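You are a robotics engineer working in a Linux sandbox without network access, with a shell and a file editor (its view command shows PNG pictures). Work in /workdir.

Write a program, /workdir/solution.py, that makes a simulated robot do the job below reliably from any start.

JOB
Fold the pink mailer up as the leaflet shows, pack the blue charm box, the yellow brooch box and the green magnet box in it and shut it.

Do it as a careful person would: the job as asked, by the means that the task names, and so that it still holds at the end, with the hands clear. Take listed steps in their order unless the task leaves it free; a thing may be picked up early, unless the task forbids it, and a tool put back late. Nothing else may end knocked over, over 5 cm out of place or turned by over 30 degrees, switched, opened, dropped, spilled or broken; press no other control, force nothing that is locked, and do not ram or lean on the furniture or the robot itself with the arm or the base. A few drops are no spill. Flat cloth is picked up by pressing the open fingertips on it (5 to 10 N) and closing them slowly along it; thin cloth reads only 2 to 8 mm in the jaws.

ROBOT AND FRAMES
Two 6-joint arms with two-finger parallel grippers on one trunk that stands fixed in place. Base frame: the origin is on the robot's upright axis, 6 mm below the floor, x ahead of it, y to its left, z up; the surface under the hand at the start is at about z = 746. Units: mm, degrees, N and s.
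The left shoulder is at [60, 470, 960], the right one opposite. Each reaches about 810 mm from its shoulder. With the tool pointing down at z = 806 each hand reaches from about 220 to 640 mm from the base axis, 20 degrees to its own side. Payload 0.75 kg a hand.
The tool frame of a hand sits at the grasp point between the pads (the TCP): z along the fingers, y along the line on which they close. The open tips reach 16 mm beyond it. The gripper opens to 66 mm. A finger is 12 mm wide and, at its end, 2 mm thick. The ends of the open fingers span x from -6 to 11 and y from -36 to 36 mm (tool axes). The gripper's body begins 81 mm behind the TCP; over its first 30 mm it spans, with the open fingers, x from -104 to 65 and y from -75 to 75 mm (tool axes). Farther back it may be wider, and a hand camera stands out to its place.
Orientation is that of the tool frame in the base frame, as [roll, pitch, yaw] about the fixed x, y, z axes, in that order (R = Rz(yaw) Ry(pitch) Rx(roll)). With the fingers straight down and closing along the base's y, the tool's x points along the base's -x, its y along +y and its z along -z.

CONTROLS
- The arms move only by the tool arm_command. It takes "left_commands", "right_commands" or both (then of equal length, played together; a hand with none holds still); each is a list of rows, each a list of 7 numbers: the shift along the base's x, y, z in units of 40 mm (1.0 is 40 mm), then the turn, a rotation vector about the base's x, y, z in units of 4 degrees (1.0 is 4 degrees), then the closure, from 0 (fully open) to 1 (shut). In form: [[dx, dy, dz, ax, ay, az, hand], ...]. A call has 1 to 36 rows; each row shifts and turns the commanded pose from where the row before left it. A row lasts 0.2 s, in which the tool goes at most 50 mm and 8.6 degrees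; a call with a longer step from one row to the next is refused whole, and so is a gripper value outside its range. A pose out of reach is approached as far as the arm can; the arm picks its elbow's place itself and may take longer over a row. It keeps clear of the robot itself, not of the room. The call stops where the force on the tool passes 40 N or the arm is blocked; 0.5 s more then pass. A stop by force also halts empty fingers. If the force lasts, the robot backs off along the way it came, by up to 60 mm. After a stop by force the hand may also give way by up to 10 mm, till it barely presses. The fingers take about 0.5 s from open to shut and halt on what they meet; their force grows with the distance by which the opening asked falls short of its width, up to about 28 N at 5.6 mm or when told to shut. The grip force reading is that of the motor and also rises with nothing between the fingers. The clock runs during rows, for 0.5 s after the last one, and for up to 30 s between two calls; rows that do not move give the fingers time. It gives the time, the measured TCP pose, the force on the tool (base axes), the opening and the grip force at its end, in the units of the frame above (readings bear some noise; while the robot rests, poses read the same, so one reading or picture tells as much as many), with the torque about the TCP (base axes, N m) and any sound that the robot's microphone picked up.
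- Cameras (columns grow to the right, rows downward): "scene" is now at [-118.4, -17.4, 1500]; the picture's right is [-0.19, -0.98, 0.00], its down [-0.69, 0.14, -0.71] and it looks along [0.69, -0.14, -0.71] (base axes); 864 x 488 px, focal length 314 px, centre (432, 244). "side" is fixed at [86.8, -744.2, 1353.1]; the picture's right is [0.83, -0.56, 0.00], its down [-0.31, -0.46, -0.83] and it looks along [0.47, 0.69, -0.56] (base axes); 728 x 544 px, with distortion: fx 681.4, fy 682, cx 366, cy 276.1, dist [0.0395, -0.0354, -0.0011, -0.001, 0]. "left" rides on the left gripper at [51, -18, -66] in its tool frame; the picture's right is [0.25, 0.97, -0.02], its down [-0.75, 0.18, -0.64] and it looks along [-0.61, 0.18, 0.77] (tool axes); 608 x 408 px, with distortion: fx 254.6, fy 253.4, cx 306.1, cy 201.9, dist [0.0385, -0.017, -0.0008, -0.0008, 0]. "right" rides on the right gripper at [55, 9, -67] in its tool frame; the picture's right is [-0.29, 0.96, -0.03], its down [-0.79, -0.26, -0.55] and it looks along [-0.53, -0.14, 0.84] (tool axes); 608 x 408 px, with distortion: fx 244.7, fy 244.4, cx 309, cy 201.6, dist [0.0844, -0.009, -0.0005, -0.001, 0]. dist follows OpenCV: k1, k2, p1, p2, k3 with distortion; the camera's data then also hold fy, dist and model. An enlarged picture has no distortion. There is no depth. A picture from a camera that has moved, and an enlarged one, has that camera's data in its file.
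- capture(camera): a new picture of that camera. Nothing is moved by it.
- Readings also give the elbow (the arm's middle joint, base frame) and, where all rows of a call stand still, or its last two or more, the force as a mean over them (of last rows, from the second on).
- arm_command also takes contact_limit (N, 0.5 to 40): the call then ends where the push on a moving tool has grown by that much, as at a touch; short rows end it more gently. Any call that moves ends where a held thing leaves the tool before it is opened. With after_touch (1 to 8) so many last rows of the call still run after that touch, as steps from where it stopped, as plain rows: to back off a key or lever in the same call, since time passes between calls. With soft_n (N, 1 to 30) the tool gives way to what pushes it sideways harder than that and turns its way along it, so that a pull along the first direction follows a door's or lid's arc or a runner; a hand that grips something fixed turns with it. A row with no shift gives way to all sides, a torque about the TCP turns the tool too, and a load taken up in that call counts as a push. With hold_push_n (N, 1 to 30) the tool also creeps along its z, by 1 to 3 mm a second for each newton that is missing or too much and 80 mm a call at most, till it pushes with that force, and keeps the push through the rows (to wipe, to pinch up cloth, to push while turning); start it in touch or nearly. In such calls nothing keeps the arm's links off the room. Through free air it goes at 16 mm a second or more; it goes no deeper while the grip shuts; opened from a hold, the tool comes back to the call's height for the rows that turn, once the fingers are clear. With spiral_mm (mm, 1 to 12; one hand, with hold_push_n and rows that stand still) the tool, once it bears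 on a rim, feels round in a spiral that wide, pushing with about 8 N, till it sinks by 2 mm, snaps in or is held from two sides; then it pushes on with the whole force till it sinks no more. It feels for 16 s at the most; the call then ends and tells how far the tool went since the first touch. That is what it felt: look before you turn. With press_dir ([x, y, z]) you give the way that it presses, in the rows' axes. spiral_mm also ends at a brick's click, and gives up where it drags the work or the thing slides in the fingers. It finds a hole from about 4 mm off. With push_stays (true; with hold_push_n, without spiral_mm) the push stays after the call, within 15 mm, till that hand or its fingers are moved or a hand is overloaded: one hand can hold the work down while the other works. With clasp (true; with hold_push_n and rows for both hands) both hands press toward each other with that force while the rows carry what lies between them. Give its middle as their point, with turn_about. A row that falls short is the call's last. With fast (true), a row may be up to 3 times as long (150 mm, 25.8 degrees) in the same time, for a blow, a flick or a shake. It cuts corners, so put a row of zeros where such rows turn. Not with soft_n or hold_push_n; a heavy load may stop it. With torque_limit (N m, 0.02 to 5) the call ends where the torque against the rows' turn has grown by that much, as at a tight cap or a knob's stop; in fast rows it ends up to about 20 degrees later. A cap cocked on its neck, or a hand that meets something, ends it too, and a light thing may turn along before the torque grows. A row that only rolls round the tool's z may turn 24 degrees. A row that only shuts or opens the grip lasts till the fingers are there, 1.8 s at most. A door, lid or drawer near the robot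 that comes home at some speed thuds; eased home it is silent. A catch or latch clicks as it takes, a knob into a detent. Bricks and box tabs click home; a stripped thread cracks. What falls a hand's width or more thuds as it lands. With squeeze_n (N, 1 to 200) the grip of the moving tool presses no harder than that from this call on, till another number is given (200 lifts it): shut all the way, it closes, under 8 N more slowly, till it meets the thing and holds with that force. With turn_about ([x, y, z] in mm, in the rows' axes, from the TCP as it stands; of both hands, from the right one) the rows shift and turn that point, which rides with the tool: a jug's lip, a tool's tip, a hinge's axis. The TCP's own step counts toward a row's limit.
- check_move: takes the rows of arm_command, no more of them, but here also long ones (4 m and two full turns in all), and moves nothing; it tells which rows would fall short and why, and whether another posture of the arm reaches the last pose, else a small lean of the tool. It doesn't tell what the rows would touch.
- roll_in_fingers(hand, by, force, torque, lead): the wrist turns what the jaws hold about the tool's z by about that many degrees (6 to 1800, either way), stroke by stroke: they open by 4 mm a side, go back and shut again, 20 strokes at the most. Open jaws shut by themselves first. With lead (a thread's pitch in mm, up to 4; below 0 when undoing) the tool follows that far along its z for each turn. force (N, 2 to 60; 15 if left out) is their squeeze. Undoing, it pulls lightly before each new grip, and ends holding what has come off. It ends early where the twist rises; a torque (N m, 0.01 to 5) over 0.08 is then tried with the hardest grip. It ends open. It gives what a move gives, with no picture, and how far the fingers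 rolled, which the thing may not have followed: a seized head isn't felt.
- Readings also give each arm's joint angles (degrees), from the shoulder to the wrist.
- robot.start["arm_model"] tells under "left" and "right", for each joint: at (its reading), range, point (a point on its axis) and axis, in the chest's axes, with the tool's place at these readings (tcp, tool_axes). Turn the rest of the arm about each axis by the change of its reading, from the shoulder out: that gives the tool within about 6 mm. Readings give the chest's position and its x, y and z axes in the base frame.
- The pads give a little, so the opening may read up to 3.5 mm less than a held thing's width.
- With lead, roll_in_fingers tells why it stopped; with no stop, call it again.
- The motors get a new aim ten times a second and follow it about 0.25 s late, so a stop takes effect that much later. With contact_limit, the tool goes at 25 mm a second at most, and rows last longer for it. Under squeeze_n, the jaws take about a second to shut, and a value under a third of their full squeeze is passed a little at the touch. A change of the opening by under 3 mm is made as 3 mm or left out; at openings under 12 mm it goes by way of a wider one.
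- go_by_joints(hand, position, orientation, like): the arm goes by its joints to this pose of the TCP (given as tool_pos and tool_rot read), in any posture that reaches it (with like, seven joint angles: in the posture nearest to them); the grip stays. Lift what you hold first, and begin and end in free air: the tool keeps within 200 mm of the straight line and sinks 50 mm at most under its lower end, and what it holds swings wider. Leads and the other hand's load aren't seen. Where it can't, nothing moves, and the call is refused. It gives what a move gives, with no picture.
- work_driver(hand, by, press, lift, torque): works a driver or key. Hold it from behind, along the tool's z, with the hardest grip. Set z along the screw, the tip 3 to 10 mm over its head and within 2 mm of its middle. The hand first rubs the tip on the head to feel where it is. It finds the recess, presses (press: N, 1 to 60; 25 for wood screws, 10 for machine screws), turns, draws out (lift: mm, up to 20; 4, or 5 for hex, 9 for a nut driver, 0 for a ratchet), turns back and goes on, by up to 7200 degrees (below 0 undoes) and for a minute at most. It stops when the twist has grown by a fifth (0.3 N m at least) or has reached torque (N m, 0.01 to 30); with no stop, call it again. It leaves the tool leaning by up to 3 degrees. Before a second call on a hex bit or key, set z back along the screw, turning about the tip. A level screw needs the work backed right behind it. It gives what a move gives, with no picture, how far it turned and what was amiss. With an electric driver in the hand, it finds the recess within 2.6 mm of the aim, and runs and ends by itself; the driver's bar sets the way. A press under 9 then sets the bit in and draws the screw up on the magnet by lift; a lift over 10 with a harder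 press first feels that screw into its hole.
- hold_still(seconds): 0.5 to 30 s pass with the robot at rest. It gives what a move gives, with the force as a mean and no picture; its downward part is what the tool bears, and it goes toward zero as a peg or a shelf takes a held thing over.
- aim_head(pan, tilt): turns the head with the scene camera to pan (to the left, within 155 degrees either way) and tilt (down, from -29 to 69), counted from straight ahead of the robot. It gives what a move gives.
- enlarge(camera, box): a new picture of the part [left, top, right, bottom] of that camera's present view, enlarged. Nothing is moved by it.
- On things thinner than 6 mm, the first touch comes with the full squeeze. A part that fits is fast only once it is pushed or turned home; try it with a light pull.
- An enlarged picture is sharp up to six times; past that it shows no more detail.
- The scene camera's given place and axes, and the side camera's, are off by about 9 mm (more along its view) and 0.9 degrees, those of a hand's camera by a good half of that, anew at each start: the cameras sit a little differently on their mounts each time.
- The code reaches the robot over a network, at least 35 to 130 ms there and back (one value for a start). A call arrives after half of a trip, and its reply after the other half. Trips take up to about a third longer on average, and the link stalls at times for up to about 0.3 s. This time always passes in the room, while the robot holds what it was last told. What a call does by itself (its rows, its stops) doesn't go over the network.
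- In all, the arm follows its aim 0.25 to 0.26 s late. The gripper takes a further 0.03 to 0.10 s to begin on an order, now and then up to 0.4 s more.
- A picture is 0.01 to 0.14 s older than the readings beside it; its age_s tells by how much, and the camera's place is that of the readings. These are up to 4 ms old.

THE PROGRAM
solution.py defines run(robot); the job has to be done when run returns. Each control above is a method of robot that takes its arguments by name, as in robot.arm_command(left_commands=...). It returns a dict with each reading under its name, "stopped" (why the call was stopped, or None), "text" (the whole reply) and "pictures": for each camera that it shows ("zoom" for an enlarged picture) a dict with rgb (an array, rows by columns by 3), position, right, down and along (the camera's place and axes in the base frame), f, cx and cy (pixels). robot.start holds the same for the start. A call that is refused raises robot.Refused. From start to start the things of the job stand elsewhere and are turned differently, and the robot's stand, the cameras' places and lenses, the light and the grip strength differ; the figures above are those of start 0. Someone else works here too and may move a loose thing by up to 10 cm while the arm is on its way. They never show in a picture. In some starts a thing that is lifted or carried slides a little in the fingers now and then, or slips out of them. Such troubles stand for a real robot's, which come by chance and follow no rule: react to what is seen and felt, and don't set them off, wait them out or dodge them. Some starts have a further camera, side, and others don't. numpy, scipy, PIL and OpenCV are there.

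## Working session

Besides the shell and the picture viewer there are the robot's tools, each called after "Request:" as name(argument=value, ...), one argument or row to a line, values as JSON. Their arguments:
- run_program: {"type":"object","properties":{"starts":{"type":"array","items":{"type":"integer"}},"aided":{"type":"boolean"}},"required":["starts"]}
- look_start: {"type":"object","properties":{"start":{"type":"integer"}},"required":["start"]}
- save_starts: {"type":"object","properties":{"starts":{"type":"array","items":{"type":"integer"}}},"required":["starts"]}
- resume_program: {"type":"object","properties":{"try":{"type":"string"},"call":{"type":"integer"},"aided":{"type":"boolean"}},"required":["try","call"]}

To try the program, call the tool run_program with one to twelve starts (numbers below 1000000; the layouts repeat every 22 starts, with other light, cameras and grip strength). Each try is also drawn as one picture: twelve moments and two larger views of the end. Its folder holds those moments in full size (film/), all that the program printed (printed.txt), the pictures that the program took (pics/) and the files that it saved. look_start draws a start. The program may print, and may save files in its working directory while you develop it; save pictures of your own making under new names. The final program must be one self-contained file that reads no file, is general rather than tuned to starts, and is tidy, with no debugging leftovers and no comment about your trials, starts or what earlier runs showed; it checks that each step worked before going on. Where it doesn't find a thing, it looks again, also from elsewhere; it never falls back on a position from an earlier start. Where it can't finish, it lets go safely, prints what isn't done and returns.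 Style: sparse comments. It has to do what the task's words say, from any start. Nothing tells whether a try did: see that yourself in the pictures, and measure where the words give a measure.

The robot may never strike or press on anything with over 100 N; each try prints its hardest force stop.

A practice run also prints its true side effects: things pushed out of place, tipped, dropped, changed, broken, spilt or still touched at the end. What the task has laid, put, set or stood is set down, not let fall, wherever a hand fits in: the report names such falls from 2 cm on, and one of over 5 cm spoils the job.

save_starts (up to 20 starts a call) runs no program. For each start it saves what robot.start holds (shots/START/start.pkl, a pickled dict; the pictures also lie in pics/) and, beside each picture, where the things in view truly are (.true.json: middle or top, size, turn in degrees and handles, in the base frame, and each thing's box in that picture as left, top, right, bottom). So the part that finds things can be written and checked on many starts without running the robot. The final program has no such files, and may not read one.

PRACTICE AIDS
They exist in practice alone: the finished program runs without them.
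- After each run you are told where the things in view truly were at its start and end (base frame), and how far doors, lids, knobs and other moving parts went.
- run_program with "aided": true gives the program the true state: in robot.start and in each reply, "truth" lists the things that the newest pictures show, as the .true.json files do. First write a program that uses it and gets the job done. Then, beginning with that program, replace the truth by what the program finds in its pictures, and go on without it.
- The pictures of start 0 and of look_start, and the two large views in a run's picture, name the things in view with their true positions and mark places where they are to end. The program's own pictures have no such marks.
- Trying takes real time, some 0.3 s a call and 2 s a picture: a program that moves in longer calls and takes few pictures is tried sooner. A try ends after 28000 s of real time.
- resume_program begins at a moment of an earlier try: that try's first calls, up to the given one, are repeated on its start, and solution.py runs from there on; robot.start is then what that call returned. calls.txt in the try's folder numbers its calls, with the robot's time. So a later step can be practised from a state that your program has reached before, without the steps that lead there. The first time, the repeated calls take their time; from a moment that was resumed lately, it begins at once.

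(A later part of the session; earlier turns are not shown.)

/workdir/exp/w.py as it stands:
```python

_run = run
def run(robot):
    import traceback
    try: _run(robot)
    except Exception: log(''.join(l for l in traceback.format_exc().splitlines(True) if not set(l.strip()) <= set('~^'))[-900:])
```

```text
truly, parts that move: pink mailer front wall turns from 90 (shut) to 0 (open) degrees: 0 at the start, -6.8 to 0.2 on the way, 0 at the end; pink mailer left front ear turns from 90 (shut) to 0 (open) degrees: -0 at the start, -0 to -0 on the way, 0 at the end; pink mailer right front ear turns from 90 (shut) to 0 (open) degrees: -0 at the start, -0 to 0.8 on the way, 0.5 at the end; pink mailer left outer wall turns from 90 (shut) to 0 (open) degrees: -0 at the start, -9.5 to 0.4 on the way, 0 at the end; pink mailer right outer wall turns from 90 (shut) to 0 (open) degrees: -0 at the start, -1.1 to 0.7 on the way, 0.2 at the end; pink mailer back wall turns from 90 (shut) to 0 (open) degrees: -0 at the start, -0.1 to -0 on the way, -0 at the end; pink mailer left wall top turns from 90 (shut) to 0 (open) degrees: 0 at the start, -0.4 to 3 on the way, -0 at the end; pink mailer right wall top turns from 90 (shut) to 0 (open) degrees: 0 at the start, 0 to 1.3 on the way, 1.2 at the end
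Setback: the right arm was stopped in row 7 (right hand): the force on the tool passed its limit at 45 N (the readings are from after the stop); the commanded pose is now the measured one
Setback: the right arm was stopped in row 6 (right hand): the force on the tool passed its limit at 40 N (the readings are from after the stop); the commanded pose is now the measured one
Setback: the right arm was stopped in row 6 (right hand): the force on the tool passed its limit at 40 N (the readings are from after the stop); the commanded pose is now the measured one
Setback: could not prise the front wall
Not done: could not prise the front wall. The mailer is not folded or packed or shut.

start 67: the program ran to its end; ended at 1723 s after 683 calls; force stops 1, the hardest at 40 N; side effects: none; picture: runs/089_start67/film.png
truly, at the start (base frame, mm): pink mailer middle [328.0, -200.0, 740.0], turned -97.0 degrees; blue charm box middle [357.0, 235.0, 751.0], turned 132.0 degrees; pink mailer inside top [332.0, -200.0, 741.0], turned -97.0 degrees; yellow brooch box middle [285.0, 113.0, 751.0], turned 52.0 degrees; green magnet box middle [322.0, 180.0, 751.0], turned 125.0 degrees; pink mailer back wall middle [415.0, -211.0, 740.0], turned to -0.0 degrees (shut 90.0, open 0.0); pink mailer right back ear middle [400.0, -324.0, 740.0], turned to 0.0 degrees (shut 90.0, open 0.0); pink mailer front wall middle [241.0, -189.0, 740.0], turned to 0.0 degrees (shut 90.0, open 0.0); pink mailer left back ear middle [427.0, -96.0, 740.0], turned to 0.0 degrees (shut 90.0, open 0.0); pink mailer right outer wall middle [313.0, -324.0, 740.0], turned to -0.0 degrees (shut 90.0, open 0.0); pink mailer left outer wall middle [343.0, -76.0, 740.0], turned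 to -0.0 degrees (shut 90.0, open 0.0); pink mailer lid middle [501.0, -221.0, 740.0], turned to -0.0 degrees (shut 90.0, open 0.0); pink mailer right wall top middle [308.0, -359.0, 740.0], turned to 0.0 degrees (shut 90.0, open 0.0); pink mailer left wall top middle [347.0, -41.0, 740.0], turned to 0.0 degrees (shut 90.0, open 0.0); pink mailer right front ear middle [228.0, -304.0, 740.0], turned to -0.0 degrees (shut 90.0, open 0.0); white order tray middle [328.0, 162.0, 744.0], turned 147.0 degrees
truly, at the end (base frame, mm): pink mailer middle [421.0, -142.0, 740.0], turned 103.0 degrees; blue charm box middle [418.0, -144.0, 750.0], turned -168.0 degrees; pink mailer inside top [417.0, -143.0, 741.0], turned 103.0 degrees; yellow brooch box middle [432.0, -192.0, 750.0], turned 13.0 degrees; green magnet box middle [410.0, -93.0, 750.0], turned 13.0 degrees; pink doll bodice middle [500.0, 348.0, 764.0], turned -89.0 degrees; round doll plinth middle [541.0, 462.0, 796.0], turned -89.0 degrees; pink mailer left wall top middle [441.0, -230.0, 803.0], turned to 80.2 degrees (shut 90.0, open 0.0); pink mailer left back ear middle [411.0, -236.0, 769.0], turned to 89.5 degrees (shut 90.0, open 0.0); apple doll arm middle [488.0, 273.0, 760.0], turned -89.0 degrees; pink mailer left outer wall middle [442.0, -233.0, 771.0], turned to 89.6 degrees (shut 90.0, open 0.0); doll work board middle [574.0, 462.0, 748.0], turned -89.0 degrees; plain doll arm middle [554.0, 356.0, 756.0], turned -89.0 degrees; pink mailer left lid wing middle [438.0, -222.0, 777.0], turned to 89.1 degrees (shut 90.0, open 0.0); pink mailer left inner wall middle [441.0, -226.0, 773.0], turned to 99.1 degrees (shut 90.0, open 0.0); white petticoat middle [568.0, 604.0, 754.0], turned -89.0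 degrees
truly, parts that move: pink mailer back wall turns from 90 (shut) to 0 (open) degrees: -0 at the start, -0.6 to 93.2 on the way, 90.9 at the end; pink mailer right back ear turns from 90 (shut) to 0 (open) degrees: 0 at the start, -65.5 to 154.6 on the way, 89.5 at the end; pink mailer front wall turns from 90 (shut) to 0 (open) degrees: 0 at the start, -1.6 to 153.7 on the way, 89.5 at the end; pink mailer left back ear turns from 90 (shut) to 0 (open) degrees: 0 at the start, -70.3 to 154.4 on the way, 89.5 at the end; pink mailer right outer wall turns from 90 (shut) to 0 (open) degrees: -0 at the start, -16.7 to 90.4 on the way, 89.6 at the end; pink mailer left outer wall turns from 90 (shut) to 0 (open) degrees: -0 at the start, -8.3 to 90.4 on the way, 89.6 at the end; pink mailer lid turns from 90 (shut) to 0 (open) degrees: -0 at the start, -71.7 to 91.5 on the way, 91.5 at the end; pink mailer right wall top turns from 90 (shut) to 0 (open) degrees: 0 at the start, 0 to 98.4 on the way, 94.7 at the end
Setback: the right arm was stopped in row 7 (right hand): the force on the tool passed its limit at 40 N (the readings are from after the stop); the commanded pose is now the measured one
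The mailer is folded, packed and shut.
```

```bash
cd /workdir && wc -l src/*.py exp/*.py && cat b.sh l.sh r.sh && ls runs | tail -15
```

```text
   330 src/a_arm.py
   324 src/b_vis.py
    95 src/c_box.py
   220 src/d_plan.py
    77 src/dbg.py
   143 src/e_see.py
   377 src/f_fold.py
   153 src/g_pack.py
   329 src/h_job.py
    28 src/kin0.py
    16 src/vis0.py
    35 exp/cal.py
     5 exp/e.py
    15 exp/e1.py
    15 exp/e2.py
    57 exp/e3.py
    21 exp/e4.py
    24 exp/e5.py
    27 exp/e6.py
    15 exp/e7.py
    37 exp/e8.py
    53 exp/h.py
    25 exp/t2.py
     6 exp/w.py
  2427 total
#!/bin/bash
cd /workdir; cat src/[a-z]_*.py src/dbg.py "$@" exp/w.py > solution.py; python3 -m py_compile solution.py
#!/bin/bash
cd /workdir/runs; n=${2:-$(ls | cut -d_ -f1 | sort -n | tail -1)}; for d in ${n}_start${1:-*}; do echo "== $d"; cat $d/log.txt | grep -v '^cal .* 9 \|^M0\|^  File\|^    [a-z]*[:. ]\|^tint\|^   hold\|^   drag' | awk '/^> /{l=substr($0,3); gsub(/the /,"",l); next} /^  c[0-9]/{sub(/^ /,l); l=""} {print}' | python3 -c "
import sys,re
old={};pos=None
for l in sys.stdin:
    l=l.rstrip(); m=re.match(r'(.*) (c\d+) (\d+)s/\d+ \((\S+),(\S+)\) y(\S+)(.*)',l)
    if m:
        new={k:int(v) for k,v in re.findall(r' (\w+)=(-?\d+)',m[7])}; p=[int(x) for x in m.group(4,5,6)]
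        l=m[1].replace('right ','R').replace('left ','L')+' '+m[2]
        if not pos or max(abs(a-b) for a,b in zip(p,pos))>2: pos=p; l+=' %d,%d,%d'%tuple(p)
        l+=''.join(f' {k}={v}' for k,v in new.items() if abs(v-old.get(k,0))>5)+re.sub(r' \w+=-?\d+| ERR \[[^4-9]*\.\d* [^4-9]*\.\d* *\]','',m[7]); old=new
    print(l[:170])
"; done
#!/bin/bash
cd /workdir; python3 ${1:-dev/t.py} "${@:2}" 2>&1 | grep -v '^  File\|~~\|\^^'
086_start53
087_start53
088_start53
089_start55
089_start56
089_start57
089_start58
089_start59
089_start60
089_start61
089_start62
089_start63
089_start64
089_start65
089_start67
```

```bash
cd /workdir && cat src/a_arm.py
```

```text
"""Folds a roll-end mailer, packs three small boxes in it and shuts it.

Lengths are in mm and angles in degrees. The world frame is the base frame with z = 0 on the table.
"""
import re
from collections import Counter, namedtuple
from contextlib import suppress
from copy import copy

import cv2
import numpy as np
from scipy.optimize import least_squares
from scipy.sparse.csgraph import dijkstra
from scipy.spatial import cKDTree
from scipy.spatial.transform import Rotation

TABLE = np.array([0.0, 0.0, 742.0])  # first guess only; the cameras measure the true height
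X, Y, Z = np.eye(3)


class Trouble(Exception):
    """A step did not work."""


class OutOfReach(Trouble):
    """A path leaves the arm's range."""


class Moved(Trouble):
    """A thing is no longer where it was seen."""


def vec(*values):
    return np.array(values, float)


def unit(v):
    return v / (np.linalg.norm(v, axis=-1, keepdims=True) + 1e-12)


def cs(angle):
    return np.cos(np.radians(angle)), np.sin(np.radians(angle))


def bearing(y, x):
    return np.degrees(np.arctan2(y, x))


def wrap(angle, period=360):
    return (angle + period / 2) % period - period / 2


def about(axis, angle):
    """The rotation about a unit axis, for one angle or an array of them."""
    c, s = cs(np.asarray(angle, float)[..., None, None])
    K = np.array([[0, -axis[2], axis[1]], [axis[2], 0, -axis[0]], [-axis[1], axis[0], 0]])
    return np.eye(3) + s * K + (1 - c) * (K @ K)


def ry(angle):
    return about(Y, angle)


def rz(angle):
    return about(Z, angle)


def turn(rotvec):
    return cv2.Rodrigues(np.radians(np.asarray(rotvec, float)))[0]


def rotvec(R):
    return Rotation.from_matrix(R).as_rotvec(degrees=True)


def apply(frame, points):
    return np.asarray(points, float) @ frame[1].T + frame[0]


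def compose(a, b):
    return apply(a, b[0]), a[1] @ b[1]


def invert(frame):
    return -frame[0] @ frame[1], frame[1].T


# ---------------------------------------------------------------- arms

UPPER_ARM, CRANK, FOREARM, HAND = 305.94, 11.31, 300.0, 199.7
TIP = vec(2.85, 0, 16)  # midway between the fingers' ends, from the TCP
OPEN = 66.0
DOWN = ry(180)
STIFFNESS = vec(130, 190, 260, 45, 55, 30)  # N m / rad
JOINT_LOW = vec(-170, -100, 35, -171, -102, -171)
JOINT_HIGH = vec(170, 67, 160, 171, 123, 171)
Way = namedtuple("Way", "p R gap push", defaults=(None, np.zeros(3)))


def chain(q, side):
    """The TCP's pose, and each joint's axis and place."""
    q = np.moveaxis(q, -1, 0)
    waist = rz(side * q[0])
    shoulder = vec(60, -470 * side, 960) + 0 * waist[..., 0]
    elbow = shoulder + (waist @ ry(q[1] + CRANK))[..., 2] * UPPER_ARM
    fore = waist @ ry(q[1] + q[2]) @ rz(side * q[3])
    wrist = elbow + fore[..., 2] * FOREARM
    R = fore @ ry(q[4]) @ rz(side * q[5])
    axes = [side * waist[..., 2], waist[..., 1], waist[..., 1], side * fore[..., 2], fore[..., 1], side * R[..., 2]]
    places = [shoulder, shoulder, elbow, wrist, wrist, wrist]
    return wrist + R[..., 2] * HAND, R, np.stack(axes, -2), np.stack(places, -2)


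def solve_joints(p, R, side, near=None):
    x, y, z = np.moveaxis(p - R[..., 2] * HAND - vec(60, -470 * side, 960), -1, 0)
    d = np.sqrt(x * x + y * y + z * z)
    heading, slope = bearing(y, x), bearing(np.hypot(x, y), z)
    a, b = (np.degrees(np.arccos(np.clip((m * m + d * d - n * n) / (2 * m * d), -1, 1)))
            for m, n in ((UPPER_ARM, FOREARM), (FOREARM, UPPER_ARM)))
    W = np.moveaxis(ry(-slope - b) @ rz(-heading) @ R, (-2, -1), (0, 1))
    q = np.stack([side * heading, slope - a - CRANK, a + b + CRANK, side * bearing(W[1, 2], W[0, 2]),
                  bearing(np.hypot(W[0, 2], W[1, 2]), W[2, 2]), side * bearing(W[2, 1], -W[2, 0])], -1)
    if near is None:
        return q
    options = [near + wrap(o - near) for o in (q, q * [1, 1, 1, 1, -1, 1] + [0, 0, 0, 180, 0, 180])]
    return min(options, key=lambda o: np.abs(o - near).sum())


def joint_margin(q):
    return np.minimum(q - JOINT_LOW, JOINT_HIGH - q).min(-1)


class Servo:
    """Learns how far the soft joints trail their command, and leads them by that much."""

    def __init__(self, side):
        self.side = side
        # the command's offset (6), the joints' dead bands (6), their sag (5), the band's growth with load
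        self.state = np.r_[np.zeros(6), 0.16, 0.65, 0.45, 0.12, 0.2, 0.2, -0.2, -0.12, 0, 0, 0, 0.06]
        self.cov = np.diag(np.r_[4, 4, 6, 1, 1, 1, 0.07, 0.25, 0.15, 0.1, 0.1, 0.1,
                                 0.08, 0.08, 0.5, 0.5, 1, 0.02] ** 2)

    def terms(self, q, sense):
        """Maps the state to the lead of the TCP's position and orientation."""
        p, R, axes, places = chain(q, self.side)
        J = np.r_[np.radians(np.cross(axes, p - places)).T, axes.T]
        load = np.zeros(6)
        for mass, centre, n in ((0.8, 0.35 * places[1] + 0.65 * places[2], 2), (0.7, places[2:4].mean(0), 3),
                                (0.75, places[3] + R @ [-20, 0, 100], 6)):
            load[:n] -= 0.00981 * mass * np.cross(axes, centre - places)[:n, 2]
        offset = np.eye(6)
        offset[3:, 3:] = R
        return np.c_[offset, J * sense, (J * load)[:, 1:], J[:, 1] * sense[1] * abs(load[1])]

    def command(self, q, sense):
        p, R = chain(q, self.side)[:2]
        lead = self.terms(q, sense) @ self.state
        return p + lead[:3], turn(lead[3:]) @ R

    def give(self, q, push):
        """How far the joints yield when the fingers' ends push with this force."""
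        p, R, axes, places = chain(q, self.side)
        return np.degrees(np.cross(axes, (p + R @ TIP)[..., None, :] - places) @ push / 1000 / STIFFNESS)

    def drift(self, mm):
        self.cov[:6, :6] += np.diag([mm ** 2] * 3 + [(mm / 7) ** 2] * 3)

    def learn(self, q, sense, reached):
        p, R = chain(q, self.side)[:2]
        H = self.terms(q, sense)
        miss = np.r_[p - reached[0], rotvec(R @ reached[1].T)]
        self.drift(max(0, np.linalg.norm(miss[:3]) - 9, 7 * np.linalg.norm(miss[3:]) - 20))
        gain = self.cov @ H.T @ np.linalg.inv(H @ self.cov @ H.T + np.diag([0.7, 0.7, 1.0] + [0.06] * 3))
        self.state += gain @ miss
        self.cov -= gain @ H @ self.cov


class Arm:
    """One arm. Its poses are those of the point between the fingers' ends, in the world frame."""

    def __init__(self, robot, name):
        self.robot, self.name = robot, name
        self.side = 1 if name == "right" else -1
        self.base = (-TABLE, np.eye(3))
        self.zeros = np.zeros(6)
        self.mount = self.wide = self.partner = None
        self.servo = Servo(self.side)
        self.note(robot.start)
        self.goal, self.sense = self.joints.copy(), np.zeros(6)
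        self.sent = self.servo.command(self.goal, self.sense)
        self.gap, self.squeeze, self.push = OPEN, 200, np.zeros(3)
        self.clicks, self.wary, self.loaded = 0, 0, None

    def note(self, reply):
        self.reply = reply
        self.reading = (vec(*reply[self.name + "_tool_pos"]),
                        Rotation.from_euler("xyz", reply[self.name + "_tool_rot"], degrees=True).as_matrix())
        self.joints = solve_joints(*self.reading, self.side, np.delete(reply[self.name + "_joint angles"], 2))
        self.width = reply[self.name + "_grip_width"]

    def forward(self, q):
        p, R = chain(q + self.zeros, self.side)[:2]
        return compose(self.base, (p + R @ TIP, R))

    def inverse(self, p, R, near=None):
        p, R = compose(invert(self.base), (p - R @ TIP, R))
        return solve_joints(p, R, self.side, near) - self.zeros

    @property
    def pose(self):
        return self.forward(self.joints)

    @property
    def aim(self):
        return self.forward(self.goal)

    @property
    def shoulder(self):
        return apply(self.base, vec(60, -470 * self.side, 960))

    def trace(self, path, q):
        """Joint angles, opening and push in small steps along a list of Way."""
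        extra = np.r_[self.gap, self.push]
        steps = [np.r_[q, extra]]
        p0, R0 = self.forward(q)
        for p, R, gap, push in path:
            swing, new = rotvec(R @ R0.T), np.r_[extra[0] if gap is None else gap, push]
            n = int(max(np.linalg.norm(p - p0) / 8, np.linalg.norm(swing) / 3)) + 1
            for t in np.arange(1, n + 1) / n:
                q = self.inverse(p0 + (p - p0) * t, turn(swing * t) @ R0, q)
                steps.append(np.r_[q, extra + (new - extra) * t])
            p0, R0, extra = p, R, new
        return np.array(steps)

    def move(self, path, speed=60, free=False):
        """Follows a path; free says that it ends in the air."""
        steps = self.trace(path, self.goal)
        if joint_margin(steps[1:, :6]).min() < -1.5:
            raise OutOfReach(f"the {self.name} arm cannot follow its path")
        self.play(steps, speed, free)

    def play(self, steps, speed, free):
        points, R = map(np.array, zip(*map(self.forward, steps[:, :6])))
        change = np.abs(np.diff(steps, axis=0))
        spans = np.max([np.linalg.norm(np.diff(points, axis=0), axis=1) / speed,
                        np.linalg.norm(rotvec(R[1:] @ np.swapaxes(R[:-1], 1, 2)), axis=1) / 39,
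                        change[:, :6].max(axis=1) / min(34.0, 10 + speed / 3),
                        change[:, 6] / 60, change[:, 7:].max(axis=1) / 15], axis=0) + 1e-6
        clock = np.r_[0, np.cumsum(spans)]
        n = int(clock[-1] / 0.2) + 3
        pace = np.minimum(1, np.minimum(np.arange(1, n + 1) / 2, (np.arange(n, 0, -1) - 0.6) / 3))
        commands, last = [], self.goal + self.servo.give(self.goal, self.push)
        for t in np.cumsum(pace) / pace.sum() * clock[-1]:
            step = vec(*(np.interp(t, clock, column) for column in steps.T))
            self.goal, self.push = step[:6], step[7:]
            gap = 0 if step[6] < 4 else OPEN if step[6] > OPEN - 3.2 else step[6]
            if abs(gap - self.gap) > 3.1:
                self.gap = gap
            q = self.goal + self.servo.give(self.goal, self.push)
            self.sense, last = np.clip(self.sense + (q - last) / 0.06, -1, 1), q
            commands.append((*self.servo.command(q, self.sense), self.gap))
        self.send(commands + commands[-1:])
        self.goal = solve_joints(*chain(self.goal, self.side)[:2], self.side, self.joints)
        if free:
            self.servo.learn(self.goal, self.sense, self.reading)

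    def row_to(self, p, R, gap):
        shift, swing = p - self.sent[0], rotvec(R @ self.sent[1].T)
        share = 1 / max(1, np.linalg.norm(shift) / 48, np.linalg.norm(swing) / 8.4)
        self.sent = (self.sent[0] + shift * share, turn(swing * share) @ self.sent[1])
        return np.r_[shift * share / 40, swing * share / 4, np.clip(1 - gap / OPEN, 0, 1)].tolist()

    def send(self, commands):
        while commands:
            count = -(-len(commands) // (len(commands) // 36 + 1))
            rows = [self.row_to(*command) for command in commands[:count]]
            self.note(self.robot.arm_command(**{self.name + "_commands": rows}, squeeze_n=self.squeeze))
            self.clicks += self.reply["text"].count("click")
            self.servo.drift(20 if "out of reach" in self.reply["text"] else 0.5)
            why = self.reply["stopped"]
            if "robot's body" in self.reply["text"]:
                why, self.wary = "held back by the robot's body", self.wary + 8
            if why:
                count = int((re.findall(r"row (\d+)", why) or [count])[0])
                log('   stop', self.reply['left_force'], self.reply['right_force'])
                self.partner.follow_stop(self.reply)
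                self.sent = self.servo.command(self.joints, np.zeros(6))
                self.servo.drift(8)
                if "left the tool" not in why or commands[count - 1][2] == 0:
                    self.goal, self.gap = self.joints.copy(), commands[count - 1][2]
                    self.sense, self.push = np.zeros(6), np.zeros(3)
                    raise Trouble(f"the {self.name} arm was {why}")
            commands = commands[count:]

    def follow_stop(self, reply):
        """A stop of the other arm may have taken away this one's push, too; if so, builds it up again."""
        self.note(reply)
        self.servo.drift(6)
        if self.push.any() and reply[self.name + "_force"][2] < -0.5 * self.push[2]:
            way = Way(*self.aim, push=self.push)
            self.sent, self.push = self.servo.command(self.joints, np.zeros(6)), np.zeros(3)
            self.move([way])

    def grip(self, gap):
        self.gap = gap
        self.send([(*self.sent, gap)] * 2)

    def shift(self, by, speed=60, free=True):
        p, R = self.aim
        return self.move([Way(p + by, R)], speed, free)

    def swing(self, p, R, gap=None, q=None):
        """Goes through free air by the joints, raised where that way would sag."""
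        q = self.inverse(p, R) if q is None else q
        if joint_margin(q) < -1.5:
            raise OutOfReach(f"the {self.name} arm cannot reach its aim")
        start = self.aim[0]
        steps = np.linspace(np.r_[self.goal, self.gap, self.push], np.r_[q, self.gap if gap is None else gap, 0, 0, 0], 30)
        for step, on_line in zip(steps[1:], np.linspace(start, p, 30)[1:]):
            for _ in range(4):
                tcp, _, axes, places = chain(step[:6], self.side)
                J = np.radians(np.cross(axes[:3], tcp - places[:3])).T
                step[:3] += np.linalg.solve(J.T @ J + 0.3 * np.eye(3), J.T @ (on_line - self.forward(step[:6])[0]))
                step[:3] = np.clip(step[:3], JOINT_LOW[:3] - 1.5, JOINT_HIGH[:3] + 1.5)
        self.play(steps, 180, True)

    def park(self):
        self.swing(vec(330, -500 * self.side, 300), DOWN, OPEN)
```

```bash
cd /workdir && cat src/b_vis.py
```

```text
# ---------------------------------------------------------------- cameras

BOARD = 3.0
HALF_OUTLINE = [
    [(-119.5, 12), (-119.5, 90.5)], [(-117.4, 92), (-115.5, 118), (-101.6, 142.6), (-64, 142.6)],
    [(-58, 144), (-58, 157.8)], [(-53.9, 163), (-50.9, 224.3), (-41, 224.3)], [(-18, 224.3), (18, 224.3)],
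    [(41, 224.3), (50.9, 224.3), (53.9, 163)], [(58, 157.8), (58, 144)],
    [(64, 142.6), (101.6, 142.6), (115.5, 118), (117.2, 95)],
    [(128, 101.8), (140.6, 116.4), (155.2, 127.8), (168.8, 136.2), (203.8, 136.2), (222.2, 84)],
    [(232, 77.5), (268, 77.5)], [(286, 60), (286, 0)]]
HALF_SLOTS = [[(41, 89.1), (18, 89.1)], [(18, 84.7), (41, 84.7)],
              [(-18, 89.1), (-41, 89.1)], [(-41, 84.7), (-18, 84.7)]]


class View:
    """A picture with its camera's pose (frame) and lens."""

    def __init__(self, picture):
        self.rgb = np.asarray(picture["rgb"]).astype(np.float32)
        axes = np.column_stack([picture["right"], picture["down"], picture["along"]])
        self.told = (vec(*picture["position"]), Rotation.from_matrix(axes).as_matrix())
        self.frame = (self.told[0] - TABLE, self.told[1])
        self.focal = vec(picture["f"], picture.get("fy", picture["f"]))
        self.centre = vec(picture["cx"], picture["cy"]) - 0.5
        self.dist = vec(*picture.get("dist", np.zeros(5)))
        self.size = vec(*self.rgb.shape[1::-1])

    def project(self, points, frame=None):
        p, R = frame or self.frame
        local = (points - p) @ R
        xy = local[..., :2] / np.maximum(local[..., 2:], 1.0)
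        if self.dist.any():
            k1, k2, p1, p2, _ = self.dist
            r2 = np.minimum((xy * xy).sum(-1, keepdims=True), 3)
            xy = xy * (1 + k1 * r2 + k2 * r2 * r2 + 2 * np.clip(xy @ [p2, p1], -0.1, 0.1)[..., None]) + r2 * [p2, p1]
        return xy * self.focal + self.centre

    def inside(self, pixels, border=4):
        return ((pixels > border) & (pixels < self.size - 1 - border)).all(-1)

    def box(self, points):
        """The part of the picture to enlarge so that it holds these points."""
        pixels = self.project(np.asarray(points))
        size = self.size * np.clip((np.ptp(pixels, axis=0) / self.size).max(), 1 / 6, 1)
        corner = np.clip((pixels.min(0) + pixels.max(0) - size) / 2, 0, self.size - size)
        return [float(v) for v in (*corner, *corner + size)]

    def grid(self, corner, shape, step, height):
        """The pixels of a level grid whose rows run along x and whose columns run along y."""
        i, j = np.indices(shape)
        return self.project(np.dstack([corner[0] + i * step, corner[1] + j * step, 0 * i + height]))

    def plan(self, *grid):
        pixels = self.grid(*grid)
        return sample(self.rgb, pixels) * self.inside(pixels, 0)[..., None]


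def sample(image, pixels):
    pixels = np.clip(pixels, -1e4, 1e4).astype(np.float32)
    return cv2.remap(image, pixels[..., 0], pixels[..., 1], cv2.INTER_LINEAR, borderMode=cv2.BORDER_REPLICATE)


def blur(image, sigma):
    return cv2.GaussianBlur(image, (0, 0), sigma)


def pinkness(rgb):
    return np.log(rgb + 12) @ np.float32([1, -2, 1])


def robot_mask(rgb, size, grow):
    """Where the black robot shows."""
    level = blur(rgb, 1).max(axis=2)
    dark = np.uint8(level < 0.42 * np.percentile(level, 75))
    dark = cv2.morphologyEx(dark, cv2.MORPH_OPEN, np.ones((size, size)))
    return cv2.dilate(dark, np.ones((grow, grow)))


def nudged(frame, x):
    return frame[0] + x[:3], turn(x[3:6]) @ frame[1]


def find_steps(image, pixels, normals, span, dark_bias=False):
    """The strongest fall of the image along each normal: its place and its size."""
    s = np.arange(-span, span + 0.1, 0.5)
    profile = sample(image, pixels[:, None] + normals[:, None] * s[:, None])
    fall = np.zeros_like(profile)
    fall[:, 2:-2] = profile[:, :-4] - profile[:, 4:]
    merit = fall * (1 - 0.4 * np.abs(s) / span)
    if dark_bias:
        merit /= (np.roll(profile, -4, axis=1) + 10) ** 1.5
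    best = merit.argmax(axis=1)
    size = fall[np.arange(len(best)), best]
    weight = np.clip(fall - 0.4 * size[:, None], 0, None) * (np.abs(s - s[best, None]) < 2.6)
    return pixels + normals * (weight @ s / (weight.sum(axis=1) + 1e-9))[:, None], size


def edge_samples(lines):
    points, normals = [], []
    for line in lines:
        for a, b in zip(np.array(line), np.array(line[1:])):
            d, length = unit(b - a), np.linalg.norm(b - a)
            for t in np.linspace(2.5, length - 2.5, int(length / 3.5)):
                for s in (1, -1):
                    points.append([*(a + d * t) * [1, s], BOARD])
                    normals.append([-d[1], d[0] * s, 0])
    return np.array(points), np.array(normals)


def match_outline(view, frame, spans):
    """Refines the camera's pose in the frame of the flat blank. Also gives that pose's weight matrix."""
    chroma = blur(view.rgb, 0.5) @ np.float32([1, -2, 1])
    hidden = robot_mask(view.rgb, 9, 11)
    for span in spans:
        points, outward = edge_samples(HALF_OUTLINE + (HALF_SLOTS if span < 6 else []))
        pixels = view.project(points, frame)
        along = unit(view.project(points + np.cross(outward, Z), frame) - pixels)
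        normals = along[:, ::-1] * [-1, 1]
        normals *= np.sign(((view.project(points + outward, frame) - pixels) * normals).sum(1))[:, None]
        found, size = find_steps(chroma, pixels, normals, span)
        use = view.inside(pixels) & (size > 7) & (sample(hidden, found[None])[0] == 0)
        if use.sum() < 60:
            raise Trouble("too little of the blank is in view")

        def misses(x):
            off = view.project(points[use], nudged(frame, x)) - found[use]
            return np.r_[(off * normals[use]).sum(1), x[:3] * (0.3 if span > 8 else 0.01)]

        fit = least_squares(misses, np.zeros(6), loss="cauchy", f_scale=max(0.5, span / 8), max_nfev=25)
        frame = nudged(frame, fit.x)
    if np.mean(np.abs(fit.fun) < 0.7) < 0.75:
        raise Trouble("the blank's outline does not match")
    return frame, np.linalg.cholesky(fit.jac.T @ fit.jac + 1e-6 * np.eye(6)).T


def spot_blank(view):
    """Rough frame of the flat blank, by matching its shape to the pink on the table."""
    step, corner, reach = 6, vec(-200, -1000), 54
    rgb = view.plan(corner, (220, 300), step, BOARD)
    known = 1 - robot_mask(rgb + 1, 3, 3).astype(np.float32)
    known *= rgb.max(axis=2) > 0
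    pink = pinkness(rgb) * known
    half = np.concatenate(HALF_OUTLINE)
    outline = np.r_[half, half[::-1] * [1, -1]]
    best = (-1, None, None)
    for yaw in range(-180, 180, 4):
        body = np.zeros((2 * reach + 1,) * 2, np.float32)
        cv2.fillPoly(body, [np.int32(np.round(outline @ rz(yaw)[:2, :2].T / step + reach))[:, ::-1].copy()], 1)
        inner, outer = body - cv2.erode(body, np.ones((9, 9))), cv2.dilate(body, np.ones((9, 9))) - body
        seen = [cv2.filter2D(known, -1, k, borderType=cv2.BORDER_CONSTANT) for k in (inner, outer)]
        means = [cv2.filter2D(pink, -1, k, borderType=cv2.BORDER_CONSTANT) / (n + 1) for k, n in zip((inner, outer), seen)]
        score = (means[0] - means[1]) * seen[0] / inner.sum()
        if score.max() > best[0]:
            best = (score.max(), np.unravel_index(score.argmax(), score.shape), yaw)
    if best[0] < 0.06:
        raise Trouble("the flat mailer is not in view")
    return vec(*corner + step * np.array(best[1]), 0), rz(best[2])


def finger_corners(gap, side, length=42):
    """Corners of the end of one finger, from the point between the fingers' ends."""
    return np.array([[x, side * (gap / 2 + y), -back] for back in (0, length) for x, y in (
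        (-5.2 - 0.367 * back, 0.5 + 0.103 * back), (5.2 + 0.2 * back, 0.5 + 0.103 * back),
        (5.2 + 0.2 * back, 2 + 0.438 * back), (-5.2 - 0.367 * back, 2 + 0.438 * back))])


def match_fingers(view, grey, told, gap):
    """The hand camera's pose on the gripper, from the outline of the open fingers."""
    x = np.zeros(6)
    for span in (36, 24, 12, 6, 4, 3):
        points, found, normals = [], [], []
        for side in (1, -1):
            corners = finger_corners(gap, side)
            pixels = view.project(corners, nudged(told, x))
            hull = cv2.convexHull(np.float32(pixels), returnPoints=False)[:, 0]
            for a, b in zip(hull, np.roll(hull, 1)):
                length = np.linalg.norm(pixels[a] - pixels[b])
                if min(a, b) > 3 or length < 6:
                    continue
                t = np.linspace(2.5 / length, 1 - 2.5 / length, max(8, int(length / 5)))[:, None]
                edge = corners[a] + (corners[b] - corners[a]) * t
                normal = unit(pixels[b] - pixels[a])[::-1] * [1, -1]
                normal = np.tile(normal * np.sign(normal @ (pixels.mean(0) - pixels[a])), (len(t), 1))
                at, size = find_steps(grey, view.project(edge, nudged(told, x)), normal, span, True)
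                for store, values in ((points, edge), (found, at), (normals, normal)):
                    store.extend(values[size > 8])

        def misses(x):
            off = view.project(np.array(points), nudged(told, x)) - found
            return np.r_[(off * normals).sum(1), x * vec(1, 1, 1, 12, 12, 12) * span / 24]

        fit = least_squares(misses, x, loss="soft_l1", f_scale=span / 6)
        x = fit.x
    if np.median(np.abs(fit.fun)) > 0.6:
        raise Trouble("the fingers are not where the hand camera should see them")
    return nudged(told, x)


class Head:
    """The scene camera, with its mounting error taken out."""

    def __init__(self, robot):
        self.robot = robot
        self.error = (np.zeros(3), np.eye(3))
        self.wide = View(robot.start["pictures"]["scene"])

    def corrected(self, picture):
        view = View(picture)
        view.frame = compose(view.frame, self.error)
        return view

    def face(self, point):
        d = point - self.wide.frame[0]
        self.robot.aim_head(pan=float(bearing(d[1], d[0])), tilt=float(min(68, bearing(-d[2], np.hypot(*d[:2])))))
        self.wide = self.corrected(self.robot.capture(camera="scene")["pictures"]["scene"])

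    def zoom(self, points):
        return self.corrected(self.robot.enlarge(camera="scene", box=self.wide.box(points))["pictures"]["zoom"])

    def find_blank(self):
        """The frame of the flat blank: x towards its lid, y to its left. Its known size calibrates the camera."""
        blank = spot_blank(self.wide)
        view = self.zoom(apply(blank, [(-150, 160, 0), (-150, -160, 0), (320, 100, 0), (320, -100, 0),
                                       (-80, 255, 0), (80, 255, 0), (-80, -255, 0), (80, -255, 0)]))
        camera, _ = match_outline(view, compose(invert(blank), view.frame), (30, 20, 12, 8, 5, 4))
        p, R = compose(view.frame, invert(camera))
        blank = (p * [1, 1, 0], rz(bearing(R[1, 0], R[0, 0])))
        change = compose(invert(view.frame), compose(blank, camera))
        self.error = compose(self.error, change)
        self.wide.frame = compose(self.wide.frame, change)
        return blank


def hand_view(arm):
    view = View(arm.robot.capture(camera=arm.name)["pictures"][arm.name])
    view.frame = compose(arm.pose, arm.mount)
    return view


def hand_zoom(arm, points):
    """An enlarged view of these points from a calibrated hand's camera."""
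    arm.wide.frame = compose(arm.pose, arm.mount)
    view = View(arm.robot.enlarge(camera=arm.name, box=arm.wide.box(points))["pictures"]["zoom"])
    view.frame = arm.wide.frame
    return view


def survey_poses(arm, blank):
    """Poses in reach, in varied postures, from which the hand camera sees the blank."""
    rng = np.random.default_rng(0)
    options = []
    for _ in range(4000):
        R = turn(vec(*rng.uniform(-45, 45, 2), 0)) @ rz(rng.uniform(-180, 180)) @ DOWN
        sight = R @ unit(vec(-0.25, 0, 1))
        distance = rng.uniform(130, 380)
        p = apply(blank, vec(30, -20 * arm.side, 0)) - sight * distance
        q = arm.inverse(p, R)
        if (sight[2] < -0.5 and R[2, 2] < -0.6 and p[2] > 110 and 270 < p[0] < 520 and joint_margin(q) > 6
                and q[4] > 25 and abs(q[5]) < 130):
            options.append((distance, q))
    options = [q for _, q in sorted(options, key=lambda o: o[0])[:max(40, len(options) // 3)]]
    chosen = options[:1]
    while 0 < len(chosen) < 9:
        chosen.append(max(options, key=lambda q: np.linalg.norm((q - chosen) * [1, 1, 1, 1, 1, 0.4], axis=1).min()))
    route = [arm.goal]
    while chosen:
        route.append(chosen.pop(int(np.abs(chosen - route[-1]).max(axis=1).argmin())))
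    return route[1:]


def survey(arm, blank):
    shots = []
    for q in survey_poses(arm, blank):
        arm.swing(*arm.forward(q), OPEN, q)
        view = View(arm.robot.capture(camera=arm.name)["pictures"][arm.name])
        shots.append((view, arm.joints, compose(invert(compose(arm.reading, (TIP, np.eye(3)))), view.told)))
    return shots


def calibrate_arm(arm, blank, shots):
    """Finds the joints' zero errors and the arm's place from hand-camera views of the blank."""
    if len(shots) < 5:
        raise Trouble(f"the {arm.name} hand cannot look at the blank")
    told = (np.mean([s[2][0] for s in shots], axis=0),
            Rotation.from_matrix([s[2][1] for s in shots]).mean().as_matrix())
    grey = blur(np.mean([s[0].rgb.mean(axis=2) for s in shots], axis=0), 0.5)
    arm.wide = shots[0][0]
    arm.mount = mount = match_fingers(arm.wide, grey, told, arm.width)
    spread = vec(20, 20, 20, 1, 1, 3, 2, 2, 2, 8, 5, 5, 0.15, 0.15, 0.15, 0.3, 0.3, 0.3)

    def camera(q):
        return compose(invert(blank), compose(arm.forward(q), arm.mount))

    def misses(x):
        arm.base, arm.zeros = (x[:3] - turn(x[3:6]) @ TABLE, turn(x[3:6])), x[6:12]
        arm.mount = compose((x[12:15], turn(x[15:])), mount)
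        out = [x / spread * 0.5]
        for q, (p, R), weight in seen:
            at = camera(q)
            out.append(weight @ np.r_[at[0] - p, rotvec(at[1] @ R.T)])
        return np.concatenate(out)

    x, matched, seen = np.zeros(18), {}, []
    misses(x)
    for _ in range(3):
        for i, (view, q, _) in enumerate(shots):
            try:
                if i not in matched:
                    frame, weight = match_outline(view, camera(q), (45, 30, 18, 10, 5, 4))
                    cov = np.linalg.inv(weight.T @ weight) / 4 + np.diag([0.3] * 3 + [0.01] * 3)
                    matched[i] = (q, frame, np.linalg.cholesky(np.linalg.inv(cov)).T)
            except Trouble:
                continue
        seen = list(matched.values())
        x = least_squares(misses, x, loss="soft_l1").x
        errors = np.linalg.norm(misses(x)[18:].reshape(-1, 6), axis=1)
        matched = {i: matched[i] for i, error in zip(matched, errors) if error < 4}
        if len(matched) == len(shots):
            break
    log("cal", arm.name, len(matched), errors, x)
    if len(matched) < 5:
        raise Trouble(f"the {arm.name} hand's views of the blank do not agree")
```

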